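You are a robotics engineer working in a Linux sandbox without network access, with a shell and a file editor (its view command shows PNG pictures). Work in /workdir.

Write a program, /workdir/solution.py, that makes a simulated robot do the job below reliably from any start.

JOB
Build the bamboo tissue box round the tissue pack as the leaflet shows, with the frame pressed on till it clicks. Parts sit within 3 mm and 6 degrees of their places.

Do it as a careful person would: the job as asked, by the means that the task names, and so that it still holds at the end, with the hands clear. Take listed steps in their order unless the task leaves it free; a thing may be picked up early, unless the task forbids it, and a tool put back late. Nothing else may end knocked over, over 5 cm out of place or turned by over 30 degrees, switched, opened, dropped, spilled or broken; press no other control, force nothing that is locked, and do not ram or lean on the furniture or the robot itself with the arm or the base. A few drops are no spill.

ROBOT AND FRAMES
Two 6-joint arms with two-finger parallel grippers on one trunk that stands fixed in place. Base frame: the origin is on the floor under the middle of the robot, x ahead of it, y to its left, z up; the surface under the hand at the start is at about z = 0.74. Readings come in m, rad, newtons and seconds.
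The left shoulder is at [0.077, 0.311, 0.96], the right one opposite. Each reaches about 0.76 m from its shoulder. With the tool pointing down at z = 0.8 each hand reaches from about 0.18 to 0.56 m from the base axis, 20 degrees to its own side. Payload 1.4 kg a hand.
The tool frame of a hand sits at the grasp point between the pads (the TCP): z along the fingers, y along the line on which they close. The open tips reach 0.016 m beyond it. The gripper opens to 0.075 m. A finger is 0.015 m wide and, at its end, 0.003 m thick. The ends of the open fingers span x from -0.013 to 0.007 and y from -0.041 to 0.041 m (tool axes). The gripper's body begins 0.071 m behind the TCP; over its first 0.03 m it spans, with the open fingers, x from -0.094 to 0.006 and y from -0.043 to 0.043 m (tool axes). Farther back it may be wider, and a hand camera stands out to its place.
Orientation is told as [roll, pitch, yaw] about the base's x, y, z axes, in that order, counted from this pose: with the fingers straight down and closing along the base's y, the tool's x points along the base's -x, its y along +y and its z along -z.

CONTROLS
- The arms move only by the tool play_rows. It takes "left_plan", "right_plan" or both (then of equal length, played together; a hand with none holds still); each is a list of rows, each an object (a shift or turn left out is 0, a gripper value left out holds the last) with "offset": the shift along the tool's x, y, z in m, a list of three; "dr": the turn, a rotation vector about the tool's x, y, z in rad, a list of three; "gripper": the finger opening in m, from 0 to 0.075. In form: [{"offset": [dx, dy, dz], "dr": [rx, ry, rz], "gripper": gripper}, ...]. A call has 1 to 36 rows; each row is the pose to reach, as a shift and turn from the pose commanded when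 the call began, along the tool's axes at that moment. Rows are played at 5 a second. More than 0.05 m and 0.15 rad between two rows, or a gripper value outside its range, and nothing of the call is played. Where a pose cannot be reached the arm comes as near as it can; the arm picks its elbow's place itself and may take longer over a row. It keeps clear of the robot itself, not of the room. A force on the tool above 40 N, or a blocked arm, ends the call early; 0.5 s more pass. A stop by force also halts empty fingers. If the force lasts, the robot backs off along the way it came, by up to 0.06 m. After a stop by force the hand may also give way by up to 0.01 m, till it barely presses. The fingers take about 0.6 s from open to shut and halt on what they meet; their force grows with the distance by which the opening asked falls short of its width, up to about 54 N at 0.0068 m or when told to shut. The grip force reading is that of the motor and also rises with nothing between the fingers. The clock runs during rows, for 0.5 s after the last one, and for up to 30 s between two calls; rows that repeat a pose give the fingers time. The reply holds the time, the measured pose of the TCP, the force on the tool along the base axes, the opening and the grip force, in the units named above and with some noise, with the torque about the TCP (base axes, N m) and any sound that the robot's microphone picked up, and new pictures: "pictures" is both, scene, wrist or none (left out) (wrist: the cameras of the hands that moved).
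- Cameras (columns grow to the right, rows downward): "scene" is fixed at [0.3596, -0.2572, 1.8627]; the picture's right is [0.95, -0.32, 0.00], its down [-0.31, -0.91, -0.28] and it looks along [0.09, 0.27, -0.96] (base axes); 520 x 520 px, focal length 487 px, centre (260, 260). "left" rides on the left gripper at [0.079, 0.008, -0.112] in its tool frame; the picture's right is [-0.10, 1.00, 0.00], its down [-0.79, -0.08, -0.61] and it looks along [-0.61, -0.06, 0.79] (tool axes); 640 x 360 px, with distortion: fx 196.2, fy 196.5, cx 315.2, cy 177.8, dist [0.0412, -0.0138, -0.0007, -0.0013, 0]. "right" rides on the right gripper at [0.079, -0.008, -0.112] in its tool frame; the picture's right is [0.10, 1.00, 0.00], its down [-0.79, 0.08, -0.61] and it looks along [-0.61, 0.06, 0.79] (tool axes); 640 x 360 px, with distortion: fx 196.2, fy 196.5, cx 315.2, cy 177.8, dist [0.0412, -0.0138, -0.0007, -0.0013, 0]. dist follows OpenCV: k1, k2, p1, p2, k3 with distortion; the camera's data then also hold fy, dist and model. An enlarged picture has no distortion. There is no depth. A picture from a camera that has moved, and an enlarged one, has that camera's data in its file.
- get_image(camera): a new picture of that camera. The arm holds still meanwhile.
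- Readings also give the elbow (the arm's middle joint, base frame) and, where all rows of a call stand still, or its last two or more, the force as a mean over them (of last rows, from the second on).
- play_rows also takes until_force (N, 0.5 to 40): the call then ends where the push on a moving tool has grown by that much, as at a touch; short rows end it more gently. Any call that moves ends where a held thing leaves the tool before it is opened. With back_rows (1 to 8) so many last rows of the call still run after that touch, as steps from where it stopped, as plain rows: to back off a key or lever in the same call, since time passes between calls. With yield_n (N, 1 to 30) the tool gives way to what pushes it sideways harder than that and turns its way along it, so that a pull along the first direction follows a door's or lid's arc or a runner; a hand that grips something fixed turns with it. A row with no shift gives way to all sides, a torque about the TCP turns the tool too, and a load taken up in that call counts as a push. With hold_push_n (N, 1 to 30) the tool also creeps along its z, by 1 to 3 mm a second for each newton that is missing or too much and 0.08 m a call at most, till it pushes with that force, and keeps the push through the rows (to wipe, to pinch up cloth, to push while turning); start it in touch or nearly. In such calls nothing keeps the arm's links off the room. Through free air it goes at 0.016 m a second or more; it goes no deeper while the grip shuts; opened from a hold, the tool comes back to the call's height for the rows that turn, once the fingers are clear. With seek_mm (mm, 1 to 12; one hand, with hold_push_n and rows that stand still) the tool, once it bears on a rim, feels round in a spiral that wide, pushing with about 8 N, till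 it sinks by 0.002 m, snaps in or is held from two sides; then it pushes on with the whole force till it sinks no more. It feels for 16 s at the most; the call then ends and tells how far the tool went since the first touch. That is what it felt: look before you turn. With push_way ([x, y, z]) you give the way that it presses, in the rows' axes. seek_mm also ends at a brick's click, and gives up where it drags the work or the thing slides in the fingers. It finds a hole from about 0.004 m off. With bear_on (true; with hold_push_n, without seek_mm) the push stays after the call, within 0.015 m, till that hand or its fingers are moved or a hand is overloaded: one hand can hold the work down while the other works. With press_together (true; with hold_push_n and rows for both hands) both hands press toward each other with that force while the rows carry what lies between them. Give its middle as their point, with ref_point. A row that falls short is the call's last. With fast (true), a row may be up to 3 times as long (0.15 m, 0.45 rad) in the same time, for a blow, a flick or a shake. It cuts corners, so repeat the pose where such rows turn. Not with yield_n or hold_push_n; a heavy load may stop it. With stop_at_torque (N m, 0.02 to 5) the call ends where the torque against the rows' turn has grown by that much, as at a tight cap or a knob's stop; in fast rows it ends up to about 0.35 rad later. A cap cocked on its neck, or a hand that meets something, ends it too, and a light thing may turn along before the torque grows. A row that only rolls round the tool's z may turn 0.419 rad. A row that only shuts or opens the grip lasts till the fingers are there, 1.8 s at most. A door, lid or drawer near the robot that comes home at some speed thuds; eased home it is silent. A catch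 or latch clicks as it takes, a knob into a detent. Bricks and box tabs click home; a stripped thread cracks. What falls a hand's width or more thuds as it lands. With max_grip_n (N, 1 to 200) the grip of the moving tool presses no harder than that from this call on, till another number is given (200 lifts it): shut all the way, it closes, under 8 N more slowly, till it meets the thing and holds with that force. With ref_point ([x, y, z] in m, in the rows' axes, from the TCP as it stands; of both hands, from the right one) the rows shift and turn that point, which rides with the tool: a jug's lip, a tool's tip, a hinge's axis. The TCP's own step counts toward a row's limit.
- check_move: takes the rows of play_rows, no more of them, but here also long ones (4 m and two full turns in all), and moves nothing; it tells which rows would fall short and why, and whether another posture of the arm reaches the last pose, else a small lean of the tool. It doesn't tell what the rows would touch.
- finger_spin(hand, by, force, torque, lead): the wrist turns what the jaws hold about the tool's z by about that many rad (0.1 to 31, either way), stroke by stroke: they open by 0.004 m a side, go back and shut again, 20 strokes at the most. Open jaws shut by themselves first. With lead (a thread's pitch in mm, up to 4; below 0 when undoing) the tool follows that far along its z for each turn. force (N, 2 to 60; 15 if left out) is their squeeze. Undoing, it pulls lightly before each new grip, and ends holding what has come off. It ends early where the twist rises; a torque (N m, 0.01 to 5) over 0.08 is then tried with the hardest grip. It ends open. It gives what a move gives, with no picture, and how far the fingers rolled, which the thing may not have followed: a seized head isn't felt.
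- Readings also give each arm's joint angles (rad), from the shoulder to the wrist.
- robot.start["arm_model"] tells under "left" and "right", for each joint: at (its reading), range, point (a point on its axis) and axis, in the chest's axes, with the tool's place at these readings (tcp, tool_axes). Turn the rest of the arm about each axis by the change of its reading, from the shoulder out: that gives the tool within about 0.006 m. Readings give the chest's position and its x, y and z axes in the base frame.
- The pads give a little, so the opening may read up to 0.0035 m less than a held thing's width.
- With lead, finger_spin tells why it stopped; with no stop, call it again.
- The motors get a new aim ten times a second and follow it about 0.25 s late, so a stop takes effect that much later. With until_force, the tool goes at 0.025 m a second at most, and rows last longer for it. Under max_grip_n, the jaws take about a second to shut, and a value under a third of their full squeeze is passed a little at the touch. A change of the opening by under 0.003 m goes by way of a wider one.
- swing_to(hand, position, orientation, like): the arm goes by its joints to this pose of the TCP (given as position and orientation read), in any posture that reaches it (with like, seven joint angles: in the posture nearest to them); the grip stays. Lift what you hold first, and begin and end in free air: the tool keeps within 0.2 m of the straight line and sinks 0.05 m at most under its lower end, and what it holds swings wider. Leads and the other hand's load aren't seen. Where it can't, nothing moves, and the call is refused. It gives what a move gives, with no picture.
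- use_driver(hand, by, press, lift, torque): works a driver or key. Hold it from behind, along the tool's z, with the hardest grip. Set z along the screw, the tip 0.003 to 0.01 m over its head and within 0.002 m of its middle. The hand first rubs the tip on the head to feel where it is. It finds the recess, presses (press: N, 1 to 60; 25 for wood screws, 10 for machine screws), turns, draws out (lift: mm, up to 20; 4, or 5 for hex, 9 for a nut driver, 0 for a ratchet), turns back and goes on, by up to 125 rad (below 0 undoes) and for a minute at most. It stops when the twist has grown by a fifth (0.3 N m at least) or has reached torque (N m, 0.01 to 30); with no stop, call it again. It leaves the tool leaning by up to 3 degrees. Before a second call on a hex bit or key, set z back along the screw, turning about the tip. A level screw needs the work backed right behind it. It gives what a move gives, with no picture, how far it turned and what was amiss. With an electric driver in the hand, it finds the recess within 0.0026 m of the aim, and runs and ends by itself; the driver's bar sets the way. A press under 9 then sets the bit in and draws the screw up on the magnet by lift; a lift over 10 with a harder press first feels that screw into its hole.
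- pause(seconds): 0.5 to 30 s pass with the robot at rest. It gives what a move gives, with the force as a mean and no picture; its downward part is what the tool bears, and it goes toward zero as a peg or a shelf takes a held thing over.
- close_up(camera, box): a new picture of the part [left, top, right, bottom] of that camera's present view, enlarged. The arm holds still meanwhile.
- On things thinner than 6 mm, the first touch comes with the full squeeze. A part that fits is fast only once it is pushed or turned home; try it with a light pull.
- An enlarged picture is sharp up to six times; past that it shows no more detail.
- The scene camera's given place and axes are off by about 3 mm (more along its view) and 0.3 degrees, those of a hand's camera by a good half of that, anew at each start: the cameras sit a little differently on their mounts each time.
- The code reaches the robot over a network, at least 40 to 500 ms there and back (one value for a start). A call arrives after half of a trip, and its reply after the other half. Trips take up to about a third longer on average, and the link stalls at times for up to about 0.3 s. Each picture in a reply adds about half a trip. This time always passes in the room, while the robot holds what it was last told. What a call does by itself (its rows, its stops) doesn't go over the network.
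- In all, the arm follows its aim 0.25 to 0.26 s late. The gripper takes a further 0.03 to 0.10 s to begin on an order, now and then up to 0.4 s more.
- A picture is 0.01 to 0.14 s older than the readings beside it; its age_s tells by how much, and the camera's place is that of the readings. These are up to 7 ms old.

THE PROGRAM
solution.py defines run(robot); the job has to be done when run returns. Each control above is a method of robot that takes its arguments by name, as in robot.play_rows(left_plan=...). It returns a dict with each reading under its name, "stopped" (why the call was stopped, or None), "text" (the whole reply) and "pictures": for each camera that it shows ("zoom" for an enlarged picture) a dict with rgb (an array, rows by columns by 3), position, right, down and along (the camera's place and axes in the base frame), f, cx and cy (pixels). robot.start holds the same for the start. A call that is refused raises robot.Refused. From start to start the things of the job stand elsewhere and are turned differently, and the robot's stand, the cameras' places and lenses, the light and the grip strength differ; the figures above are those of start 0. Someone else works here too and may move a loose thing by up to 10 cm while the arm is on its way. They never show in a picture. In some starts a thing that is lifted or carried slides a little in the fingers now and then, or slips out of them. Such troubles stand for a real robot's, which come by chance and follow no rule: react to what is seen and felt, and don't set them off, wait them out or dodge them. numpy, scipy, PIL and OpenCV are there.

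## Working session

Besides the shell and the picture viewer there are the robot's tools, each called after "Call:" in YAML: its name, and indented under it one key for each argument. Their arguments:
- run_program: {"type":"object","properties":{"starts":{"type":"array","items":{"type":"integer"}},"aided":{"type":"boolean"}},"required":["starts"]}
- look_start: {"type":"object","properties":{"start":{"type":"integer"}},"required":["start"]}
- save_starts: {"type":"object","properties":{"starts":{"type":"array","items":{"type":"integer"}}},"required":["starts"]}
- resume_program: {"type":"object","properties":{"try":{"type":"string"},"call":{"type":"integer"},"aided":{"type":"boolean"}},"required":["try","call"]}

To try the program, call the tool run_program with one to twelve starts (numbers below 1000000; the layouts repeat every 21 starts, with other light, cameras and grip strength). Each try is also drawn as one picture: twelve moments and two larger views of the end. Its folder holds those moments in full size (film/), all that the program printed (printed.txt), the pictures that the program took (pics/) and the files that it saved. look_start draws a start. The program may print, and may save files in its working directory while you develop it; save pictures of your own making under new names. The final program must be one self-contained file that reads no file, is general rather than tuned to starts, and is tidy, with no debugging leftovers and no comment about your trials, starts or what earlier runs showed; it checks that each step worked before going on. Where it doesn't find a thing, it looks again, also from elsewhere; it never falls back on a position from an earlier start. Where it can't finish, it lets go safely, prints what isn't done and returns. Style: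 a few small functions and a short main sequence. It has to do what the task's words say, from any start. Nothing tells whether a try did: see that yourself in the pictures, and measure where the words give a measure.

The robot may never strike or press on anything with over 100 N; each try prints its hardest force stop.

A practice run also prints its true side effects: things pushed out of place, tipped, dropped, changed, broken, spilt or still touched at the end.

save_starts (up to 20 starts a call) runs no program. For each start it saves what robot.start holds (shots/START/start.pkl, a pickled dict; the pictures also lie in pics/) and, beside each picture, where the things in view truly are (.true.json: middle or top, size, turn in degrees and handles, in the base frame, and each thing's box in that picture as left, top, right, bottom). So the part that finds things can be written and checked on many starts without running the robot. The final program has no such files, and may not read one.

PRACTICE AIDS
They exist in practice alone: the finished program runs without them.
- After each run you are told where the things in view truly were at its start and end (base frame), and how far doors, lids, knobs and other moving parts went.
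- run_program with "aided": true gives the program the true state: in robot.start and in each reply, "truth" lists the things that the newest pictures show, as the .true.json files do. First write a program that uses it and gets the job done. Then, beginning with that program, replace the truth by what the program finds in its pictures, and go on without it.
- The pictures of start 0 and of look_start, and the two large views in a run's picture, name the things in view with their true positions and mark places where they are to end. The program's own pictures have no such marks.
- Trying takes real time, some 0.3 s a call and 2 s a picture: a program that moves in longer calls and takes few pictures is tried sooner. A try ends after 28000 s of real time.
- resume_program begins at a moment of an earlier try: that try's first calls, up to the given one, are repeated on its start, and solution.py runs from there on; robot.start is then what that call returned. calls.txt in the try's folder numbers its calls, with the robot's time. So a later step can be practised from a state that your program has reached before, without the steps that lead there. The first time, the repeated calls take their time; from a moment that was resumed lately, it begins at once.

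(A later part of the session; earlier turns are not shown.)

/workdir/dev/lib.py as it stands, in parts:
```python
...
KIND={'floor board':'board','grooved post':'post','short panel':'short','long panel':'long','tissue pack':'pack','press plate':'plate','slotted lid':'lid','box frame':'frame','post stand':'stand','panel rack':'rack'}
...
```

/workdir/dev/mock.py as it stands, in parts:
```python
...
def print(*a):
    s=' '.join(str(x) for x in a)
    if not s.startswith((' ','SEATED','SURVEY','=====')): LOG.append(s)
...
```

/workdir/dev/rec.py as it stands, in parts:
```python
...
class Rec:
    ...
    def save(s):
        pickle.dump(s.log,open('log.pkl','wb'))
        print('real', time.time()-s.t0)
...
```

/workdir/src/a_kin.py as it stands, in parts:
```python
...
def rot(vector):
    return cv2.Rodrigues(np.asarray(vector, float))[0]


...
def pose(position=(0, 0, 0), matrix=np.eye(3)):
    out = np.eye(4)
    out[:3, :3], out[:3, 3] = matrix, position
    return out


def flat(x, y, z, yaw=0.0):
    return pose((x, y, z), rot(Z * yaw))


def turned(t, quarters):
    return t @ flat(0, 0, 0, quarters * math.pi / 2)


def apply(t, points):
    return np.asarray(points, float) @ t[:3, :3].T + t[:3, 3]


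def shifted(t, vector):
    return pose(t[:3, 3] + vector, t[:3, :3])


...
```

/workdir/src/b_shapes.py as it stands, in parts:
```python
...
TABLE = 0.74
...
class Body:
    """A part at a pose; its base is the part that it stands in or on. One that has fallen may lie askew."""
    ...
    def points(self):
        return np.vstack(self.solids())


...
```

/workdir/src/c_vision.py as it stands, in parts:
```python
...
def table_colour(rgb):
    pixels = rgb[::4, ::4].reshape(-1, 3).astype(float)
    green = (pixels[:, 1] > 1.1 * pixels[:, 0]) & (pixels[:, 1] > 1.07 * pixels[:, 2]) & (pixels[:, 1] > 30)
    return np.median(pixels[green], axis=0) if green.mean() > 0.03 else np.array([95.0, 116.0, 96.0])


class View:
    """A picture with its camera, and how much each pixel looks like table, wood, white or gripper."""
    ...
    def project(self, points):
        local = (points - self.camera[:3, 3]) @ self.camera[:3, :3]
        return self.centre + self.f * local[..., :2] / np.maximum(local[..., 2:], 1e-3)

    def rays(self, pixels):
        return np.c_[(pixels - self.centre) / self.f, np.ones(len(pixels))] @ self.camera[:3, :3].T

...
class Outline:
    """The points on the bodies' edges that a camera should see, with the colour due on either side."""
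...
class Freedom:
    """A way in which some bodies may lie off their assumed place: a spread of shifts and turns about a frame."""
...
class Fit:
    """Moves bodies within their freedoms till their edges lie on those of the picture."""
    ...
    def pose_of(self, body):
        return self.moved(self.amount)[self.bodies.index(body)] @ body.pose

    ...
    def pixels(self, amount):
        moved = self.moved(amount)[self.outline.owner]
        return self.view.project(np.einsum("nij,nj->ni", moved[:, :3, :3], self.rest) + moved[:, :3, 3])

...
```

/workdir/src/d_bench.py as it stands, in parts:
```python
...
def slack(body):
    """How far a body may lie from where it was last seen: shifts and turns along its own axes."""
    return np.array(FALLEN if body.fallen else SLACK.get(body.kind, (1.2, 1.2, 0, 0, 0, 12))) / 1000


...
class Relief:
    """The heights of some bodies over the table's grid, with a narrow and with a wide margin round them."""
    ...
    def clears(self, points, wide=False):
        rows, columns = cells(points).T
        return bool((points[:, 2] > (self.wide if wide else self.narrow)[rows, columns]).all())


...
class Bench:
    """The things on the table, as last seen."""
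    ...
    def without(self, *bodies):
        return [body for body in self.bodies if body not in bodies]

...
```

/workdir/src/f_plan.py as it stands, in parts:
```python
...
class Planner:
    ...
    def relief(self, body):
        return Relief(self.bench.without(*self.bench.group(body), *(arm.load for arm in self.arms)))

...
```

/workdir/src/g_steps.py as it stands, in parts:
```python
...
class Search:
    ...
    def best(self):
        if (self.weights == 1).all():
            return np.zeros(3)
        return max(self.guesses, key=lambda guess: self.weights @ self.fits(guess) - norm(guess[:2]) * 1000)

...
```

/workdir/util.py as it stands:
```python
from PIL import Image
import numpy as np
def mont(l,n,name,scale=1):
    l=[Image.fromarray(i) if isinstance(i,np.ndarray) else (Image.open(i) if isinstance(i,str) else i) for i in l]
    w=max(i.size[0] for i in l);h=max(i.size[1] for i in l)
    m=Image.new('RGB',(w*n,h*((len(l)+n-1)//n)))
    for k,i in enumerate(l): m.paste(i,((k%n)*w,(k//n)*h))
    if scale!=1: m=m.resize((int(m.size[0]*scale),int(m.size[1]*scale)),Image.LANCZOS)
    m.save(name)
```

View /tmp/dp.jpg

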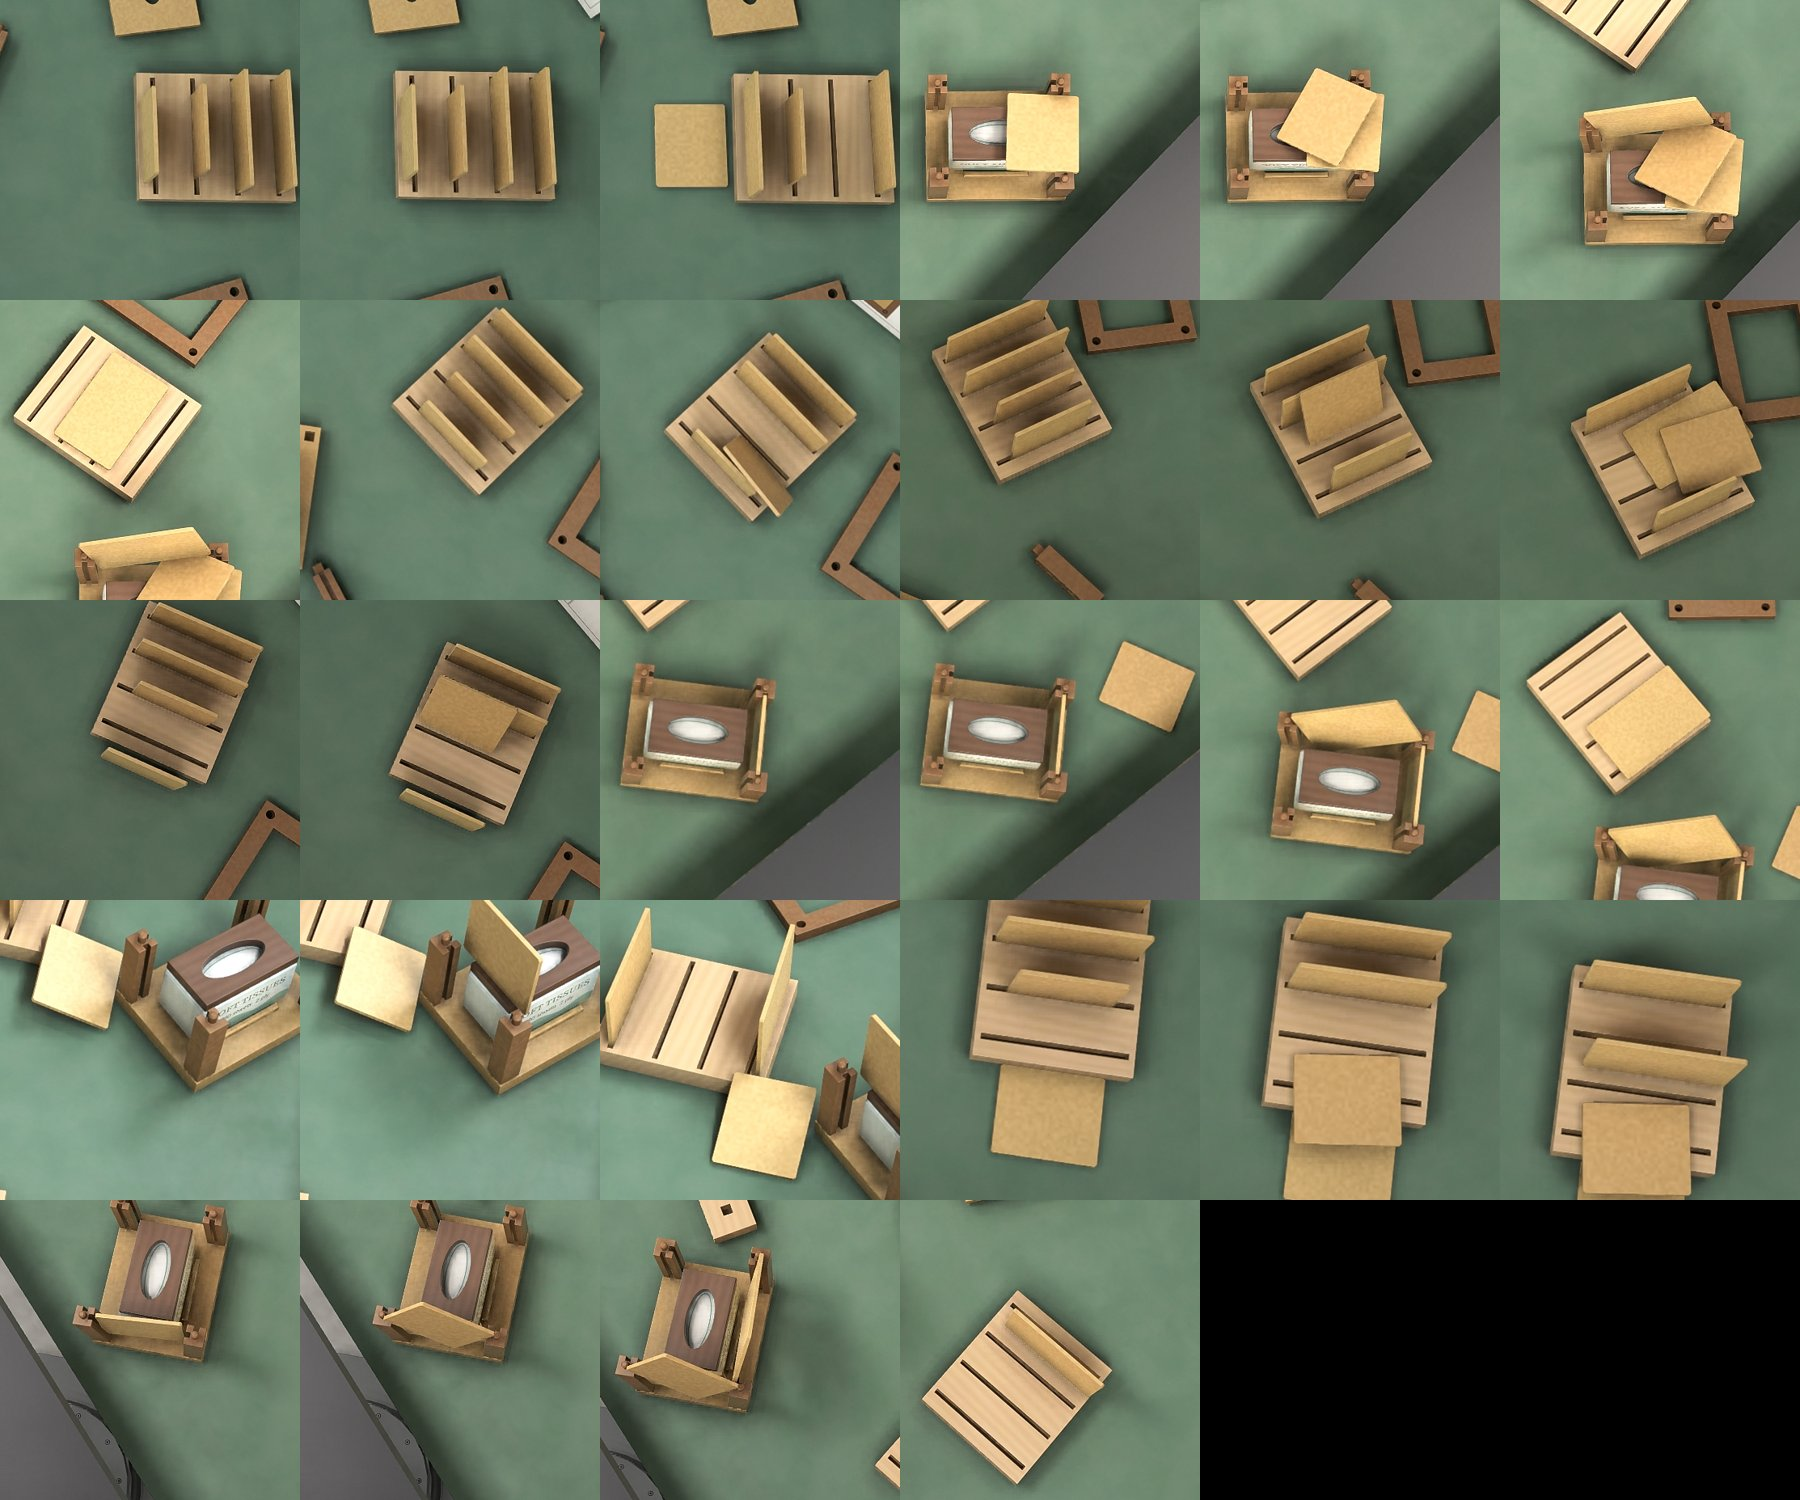

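```bash
cd /workdir && cp -r src /tmp/src_bak5 && cat > dev/fallen.py <<'E'
LEANS = {"post": (0, math.pi / 2), "short": (0, -0.5, -0.25, 0.25, 0.5), "long": (0, -0.5, -0.25, 0.25, 0.5)}


def strange_edges(view, bodies):
    """The picture's edges, as the cosine and sine of their doubled angles, but for those of these bodies."""
    down, right = np.gradient(view.tint, axis=(0, 1))
    edges = ((right + 1j * down) ** 2).sum(axis=2)
    edges = np.dstack([edges.real, edges.imag]) / (np.abs(edges)[..., None] + 0.002)
    for pixel in view.project(Outline(view, bodies).points):
        cv2.circle(edges, pixel.round().astype(int), round(view.f * 0.0025), (0, 0), -1)
    return cv2.resize(cv2.GaussianBlur(edges, (0, 0), view.f * 0.0012), None, fx=0.5, fy=0.5, interpolation=cv2.INTER_AREA)


def edge_matches(view, edges, body):
    """For each way in which a part may lean, the pose at its present height that matches these edges best."""
    middle, own_middle = body.points().mean(axis=0), np.vstack(body.shape.corners).mean(axis=0)
    for lean in LEANS.get(body.kind, (0,)):
        found = []
        for turn in (rot(Z * yaw) @ rot(X * lean) for yaw in np.arange(48) * math.pi / 48):
            outline = Outline(view, [Body(body.kind, pose(middle - turn @ own_middle, turn))])
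            offsets = ((view.project(outline.points) - view.project(middle)) / 2).round().astype(int)
            doubled, half = (outline.normals @ (1, 1j)) ** 2 * outline.weights, np.abs(offsets).max()
            kernel = np.zeros((2 * half + 1,) * 2, np.complex64)
            np.add.at(kernel, tuple(offsets.T[::-1] + half), doubled)
            score = sum(cv2.filter2D(edges[..., k], -1, part, borderType=cv2.BORDER_CONSTANT) for k, part in enumerate((kernel.real, kernel.imag)))
            _, peak, _, pixel = cv2.minMaxLoc(score)
            found.append((peak / outline.weights.sum() ** 0.5, turn, np.array(pixel) * 2 + 0.5))
        peak, turn, pixel = max(found, key=lambda match: match[0])
        ray, eye = view.rays(pixel[None])[0], view.camera[:3, 3]
        yield peak, pose(eye + ray * (middle[2] - eye[2]) / ray[2] - turn @ own_middle, turn)


def resting(view, body, relief):
    """The poses along the line of sight at which a part lands on what is under it, or sinks into a seat there."""
    sight = body.points().mean(axis=0) - view.camera[:3, 3]
    poses = [shifted(body.pose, sight / sight[2] * rise) for rise in np.arange(0.12, -0.12, -0.001)]
    first = next(k for k, at in enumerate(poses) if not relief.clears(apply(at, body.shape.edges[:, :3])))
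    return [at for at in poses[max(0, first - 1):first + 15:7] if Body(body.kind, at).points()[:, 2].min() > TABLE - 0.002]


def find_fallen(self, camera, body):
    """Looks for a fallen part about the place where it fell; tells whether it was found."""
    others, guess = self.without(body), Body(body.kind, body.pose)
    for half in (0.18, 0.09):
        view = camera.picture(guess.points().mean(axis=0) + half * np.array([X, -X, Y, -Y]) * 1.4)
        matches = sorted(edge_matches(view, strange_edges(view, others), guess), key=lambda match: -match[0])
        guess.pose = matches[0][1]
    guess.fallen, trials = True, []
    for at in [at for _, match in matches[:3] for at in resting(view, Body(body.kind, match), Relief(others))]:
        guess.pose = at
        trials.append(best_facing(view, guess, others))
    print("fallen", body.kind, np.round([m[0] for m in matches], 2), np.round([t[0] for t in trials], 2))
    support, at = max(trials, key=lambda trial: trial[0])
    if support > 0.68:
        body.pose = at
    return support > 0.68


def best_facing(view, body, others):
    ways = [body.pose]
    if body.kind == "post":
        ways += [body.pose @ pose(Z * 0.074, rot(X * math.pi))] * (body.pose[2, 2] < 0.7)
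        ways = [turned(at, quarter) for at in ways for quarter in range(4)]
    trials = []
    for at in ways:
        guess = Body(body.kind, at)
        fit = Fit(view, [guess] + others, [Freedom([guess], at, slack(body))])
        trials.append((fit.support(guess), fit.pose_of(guess)))
    return max(trials, key=lambda trial: trial[0])
E
cat > dev/t_fallen.py <<'E'
exec(open('dev/lib.py').read())
if 'find_fallen' not in dir(Bench): exec(open('dev/fallen.py').read()); Bench.find_fallen=find_fallen
class Cam:
    def __init__(s,d): s.d=d
    def picture(s,pts):
        d=s.d; c=d['centre']+.5
        v=View(dict(rgb=d['rgb'],f=d['f'],cx=c[0],cy=c[1]),d['camera'])
        px=v.project(pts); lo,hi=px.min(0)-8*3,px.max(0)+8*3; ext=(hi-lo).max(); lo=(lo+hi-ext)/2; k=520/ext
        M=np.array([[k,0,-k*lo[0]+(k-1)/2],[0,k,-k*lo[1]+(k-1)/2]])
        src=cv2.GaussianBlur(d['rgb'],(0,0),.4/k) if k<1 else d['rgb']
        rgb=cv2.warpAffine(src,M,(520,520),flags=cv2.INTER_CUBIC,borderMode=cv2.BORDER_CONSTANT,borderValue=tuple(table_colour(d['rgb'])))
        cc=(c-lo)*k; s.view=View(dict(rgb=rgb,f=d['f']*k,cx=cc[0],cy=cc[1]),d['camera']); return s.view
from scipy.spatial.transform import Rotation
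tiles=[]
for run_ in sys.argv[2:]:
    extra=[]
    for f in sorted(glob.glob(f'runs/024_start{run_}/drop_*.pkl')):
        d=pickle.load(open(f,'rb')); kind=f.split('_')[-2]; b=Bench(); b.bodies=[Body(k,p) for k,p,_ in d['bodies']]
        # earlier dropped parts are taken as known where they were found, if they are still there
        b.bodies+=extra
        c=Cam(d); v=View(dict(rgb=d['rgb'],f=d['f'],cx=d['centre'][0]+.5,cy=d['centre'][1]+.5),d['camera'])
        ray=v.rays(np.array([[260.,260]]))[0]; mid=v.camera[:3,3]+ray*(TABLE-v.camera[2,3])/ray[2]
        body=Body(kind,flat(mid[0],mid[1],TABLE+.016)); body.fallen=True; b.bodies.append(body); t=time.time()
        ok=b.find_fallen(c,body); extra.append(body) if ok else 0
        m=apply(body.pose,[0,0,.0365]); tr=min((x for x in d['truth'] if KIND.get(x['name'])==kind),key=lambda x:norm(np.array(x['centre'])-m))
        print(f[14:-4],ok,'err',((m-tr['centre'])*1000).round(0),'tilt',round(math.degrees(math.acos(min(1,body.pose[2,2])))),tr['tilt'],f'{time.time()-t:.0f}s',flush=True)
        fit=Fit(c.view,b.bodies,[Freedom([body],body.pose,np.array([1e-5]*6))]); im=c.view.rgb.copy()
        for p,o in zip(fit.pixels(fit.amount),fit.outline.owner):
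            if fit.bodies[o] is body: cv2.circle(im,p.round().astype(int),2,(0,0,255) if ok else (255,0,0),-1)
        tiles.append(cv2.resize(im,(300,300),interpolation=cv2.INTER_AREA))
tiles+=[tiles[0]*0]*(-len(tiles)%6)
Image.fromarray(np.vstack([np.hstack(tiles[i:i+6]) for i in range(0,len(tiles),6)])).save(sys.argv[1],quality=85)
E
export OMP_NUM_THREADS=1 OPENBLAS_NUM_THREADS=1; (timeout 570 python3 dev/t_fallen.py /tmp/f1.jpg 25 32 34 48 > /tmp/f1.txt 2>&1 & timeout 570 python3 dev/t_fallen.py /tmp/f2.jpg 35 45 39 40 > /tmp/f2.txt 2>&1; wait); cat /tmp/f1.txt /tmp/f2.txt
```

```text
Traceback (most recent call last):
  File "/workdir/dev/t_fallen.py", line 24, in <module>
    ok=b.find_fallen(c,body); extra.append(body) if ok else 0
  File "<string>", line 51, in find_fallen
  File "<string>", line 62, in best_facing
TypeError: can't multiply sequence by non-int of type 'numpy.bool'
Traceback (most recent call last):
  File "/workdir/dev/t_fallen.py", line 24, in <module>
    ok=b.find_fallen(c,body); extra.append(body) if ok else 0
  File "<string>", line 51, in find_fallen
  File "<string>", line 62, in best_facing
TypeError: can't multiply sequence by non-int of type 'numpy.bool'
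```

```bash
cd /workdir && sed -i 's/ways += \[body.pose @ pose(Z \* 0.074, rot(X \* math.pi))\] \* (body.pose\[2, 2\] < 0.7)/ways += [body.pose @ pose(Z * 0.074, rot(X * math.pi))] if body.pose[2, 2] < 0.7 else []/' dev/fallen.py
export OMP_NUM_THREADS=1 OPENBLAS_NUM_THREADS=1; (timeout 570 python3 dev/t_fallen.py /tmp/f1.jpg 25 32 34 48 > /tmp/f1.txt 2>&1 & timeout 570 python3 dev/t_fallen.py /tmp/f2.jpg 35 45 39 40 > /tmp/f2.txt 2>&1; wait); cat /tmp/f1.txt /tmp/f2.txt | paste - - | awk -F'\t' '{print $2 "   | " substr($1,8)}' | tr -s ' '
```

```text
25/drop_0_post_end False err [60. 7. 42.] tilt 0 90 14s | post [3.49 1.58] [0.22 0.43 0.43 0.42]
25/drop_1_post_end True err [-2. -0. -3.] tilt 90 90 13s | post [5.38 1.9 ] [0.84 0.55]
25/drop_2_post_start True err [-1. 1. -5.] tilt 91 90 12s | post [3.98 1.01] [0.96 0.05 0.24 0.06]
25/drop_3_post_start True err [-2. 1. -4.] tilt 91 90 12s | post [3.49 1.24] [0.95 0.12 0.12 0.12]
25/drop_4_short_start False err [ 3. -11. -5.] tilt 0 0 21s | short [2.87 2.03 1.87 1.87 1.62] [0.17 0.07 0.12]
25/drop_5_short_start True err [ -0. -1. -15.] tilt 1 0 20s | short [3.01 2.37 2.24 2.24 1.92] [0.61 0.61 0.58 0.57 0.62 0.61 0.88 0.9 0.91]
25/drop_6_long_start False err [ 0. -9. -5.] tilt 0 0 16s | long [2.78 2.22 2.1 1.95 1.85] [0.1 0.06 0.07]
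32/drop_0_post_end True err [ 0. 3. -5.] tilt 90 90 11s | post [5.91 1.39] [0.8 0.53]
32/drop_1_post_end False err [ -2. -8. -10.] tilt 0 0 10s | post [4.17 1.12] [0.04 0.47 0.47 0.47]
32/drop_2_post_start True err [-2. 5. -5.] tilt 0 0 15s | post [4.53 2.99] [0.44 0.44 0.5 0.89 0.9 0.92]
32/drop_3_post_start True err [ 6. -96. -48.] tilt 89 0 11s | post [4.48 2.53] [0.68 0.38 0.25]
32/drop_4_short_start False err [-2. -7. 9.] tilt 0 0 17s | short [3.36 3.16 2.96 2.89 2.61] [0.43 0.4 0.32]
32/drop_5_short_start False err [21. 28. -1.] tilt 0 29 17s | short [3.11 2.43 2.37 2.3 2.25] [0.08 0.08 0.08 0.52 0.44 0.44 0.05]
34/drop_0_post_end True err [-5. 4. -3.] tilt 93 103 16s | post [4.46 2.02] [0.92 0.91 0.91 0.33 0.33 0.34]
34/drop_1_post_end True err [-6. 3. -5.] tilt 90 90 11s | post [3.73 0.96] [0.91 0.57]
34/drop_2_post_start False err [ -5. 4. -12.] tilt 0 0 13s | post [3.25 1.53] [0.37 0.34 0.1 0.07 0.07 0.07]
34/drop_3_post_start True err [-7. 4. 0.] tilt 89 90 16s | post [4.47 2.39] [0.92 0.96 0.95 0.62]
34/drop_4_short_start False err [-15. 3. 9.] tilt 0 4 19s | short [4.41 2.48 2.28 1.99 1.92] [0.07 0.07 0.07 0.14 0.25 0.26 0.13 0.13 0.12]
34/drop_5_short_start True err [-6. 5. -6.] tilt 30 27 20s | short [4.41 3.3 2.73 2.54 2.13] [0.06 0.06 0.06 0.8 0.84 0.92 0.64 0.7 0.61]
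34/drop_6_long_start True err [-87. 25. 35.] tilt 2 90 16s | long [2.6 2.15 2.09 2.04 1.79] [0.73 0.76 0.78 0.51 0.55 0.51 0.92 0.88 0.89]
48/drop_0_short_end False err [-14. -13. -13.] tilt 0 2 18s | short [3.03 2.57 2.47 2.09 1.37] [0.09 0.09 0.09]
48/drop_1_short_end False err [-13. -14. -12.] tilt 0 1 18s | short [2.99 2.56 2.54 2.05 1.38] [0.09 0.09 0.1 ]
48/drop_2_long_end False err [-17. -9. -49.] tilt 0 31 15s | long [2.77 2.64 2.5 2.49 2.28] [0.06 0.04 0.33 0.39 0.38]
48/drop_3_long_start True err [ -3. -1. -15.] tilt 29 0 16s | long [2.08 2.06 1.67 1.52 1.46] [0.56 0.61 0.64 0.25 0.27 0.23 0.68 0.65 0.71]
35/drop_0_post_end False err [ 5. -8. 0.] tilt 0 0 15s | post [2.03 1.18] [0.53 0.55 0.4 0.41 0.4 0.46]
35/drop_1_post_end True err [11. -2. -8.] tilt 90 90 17s | post [3.52 1.17] [0.85 0.88 0.89 0.68 0.69 0.66]
35/drop_2_post_start True err [ 12. 0. -14.] tilt 2 0 10s | post [3.54 3.08] [0.1 0.1 0.94 0.95 0.95]
35/drop_3_post_start False err [ 14. -64. -12.] tilt 0 0 10s | post [3.52 1.53] [0.13 0.14 0.15 0.16]
35/drop_4_short_start False err [36. 8. 15.] tilt 0 0 18s | short [3.23 2.99 2.82 2.39 2.07] [0.61 0.46 0.47]
35/drop_5_short_start False err [-16. -22. -1.] tilt 0 31 18s | short [3.14 3.04 2.78 2.48 2.15] [0.62 0.43 0.48]
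45/drop_0_post_end False err [ 32. -40. 26.] tilt 0 90 14s | post [2.73 0.91] [0.06 0.45 0.47 0.54]
45/drop_1_post_end True err [-6. -3. 5.] tilt 87 90 12s | post [4.11 1.01] [0.78 0.57]
45/drop_2_post_start False err [ 3. 14. 24.] tilt 0 90 13s | post [3.39 1.59] [0.04 0.27]
45/drop_3_post_start False err [-4. 3. -2.] tilt 0 0 13s | post [3.42 1.64] [0.04 0.28]
45/drop_4_short_start False err [-46. -0. 9.] tilt 0 0 22s | short [2.68 2.26 1.7 1.69 1.67] [0.61 0.59 0.59 0.08 0.52 0.51 0.5 ]
45/drop_5_short_start False err [ 43. -16. 30.] tilt 0 90 22s | short [4.14 2.69 2.48 2.03 2.01] [0.53 0.49 0.49 0.51 0.46]
45/drop_6_long_start False err [ 22. -11. -5.] tilt 0 0 16s | long [2.99 2.74 2.55 2.35 2.25] [0.46 0.31 0.45 0.33 0.54]
39/drop_0_short_end False err [-8. -2. -1.] tilt 0 0 18s | short [2.24 2.06 1.51 1.45 1.41] [0.06 0.21 0.19 0.18 0.46 0.46 0.5 ]
39/drop_1_short_end False err [-9. -2. -1.] tilt 0 0 17s | short [4.53 3.59 2.79 2.77 2.69] [0.59 0.44 0.34]
39/drop_2_long_end False err [-12. -1. -45.] tilt 0 35 16s | long [2.82 2.48 2.47 2.41 2.36] [0.56 0.58 0.59 0.43 0.41 0.4 0.38 0.48 0.49]
39/drop_3_long_start False err [-29. 8. 30.] tilt 0 90 16s | long [2.96 2.76 2.38 2.36 2.3 ] [0.47 0.48 0.54 0.51 0.55 0.54 0.51 0.52 0.54]
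40/drop_0_short_end False err [-86. 56. 36.] tilt 0 69 20s | short [2.89 2.19 2.19 1.68 1.18] [0.07 0.04 0.04]
40/drop_1_short_end True err [-8. 8. 8.] tilt 1 0 20s | short [2.71 2.26 2.01 1.69 1.59] [0.04 0.04 0.04 0.95 0.94 0.95 0.04]
40/drop_3_long_start False err [ 8. 15. -5.] tilt 0 0 16s | long [3.58 3.56 3.3 3.28 3.2 ] [0.05 0.08 0.05]
```

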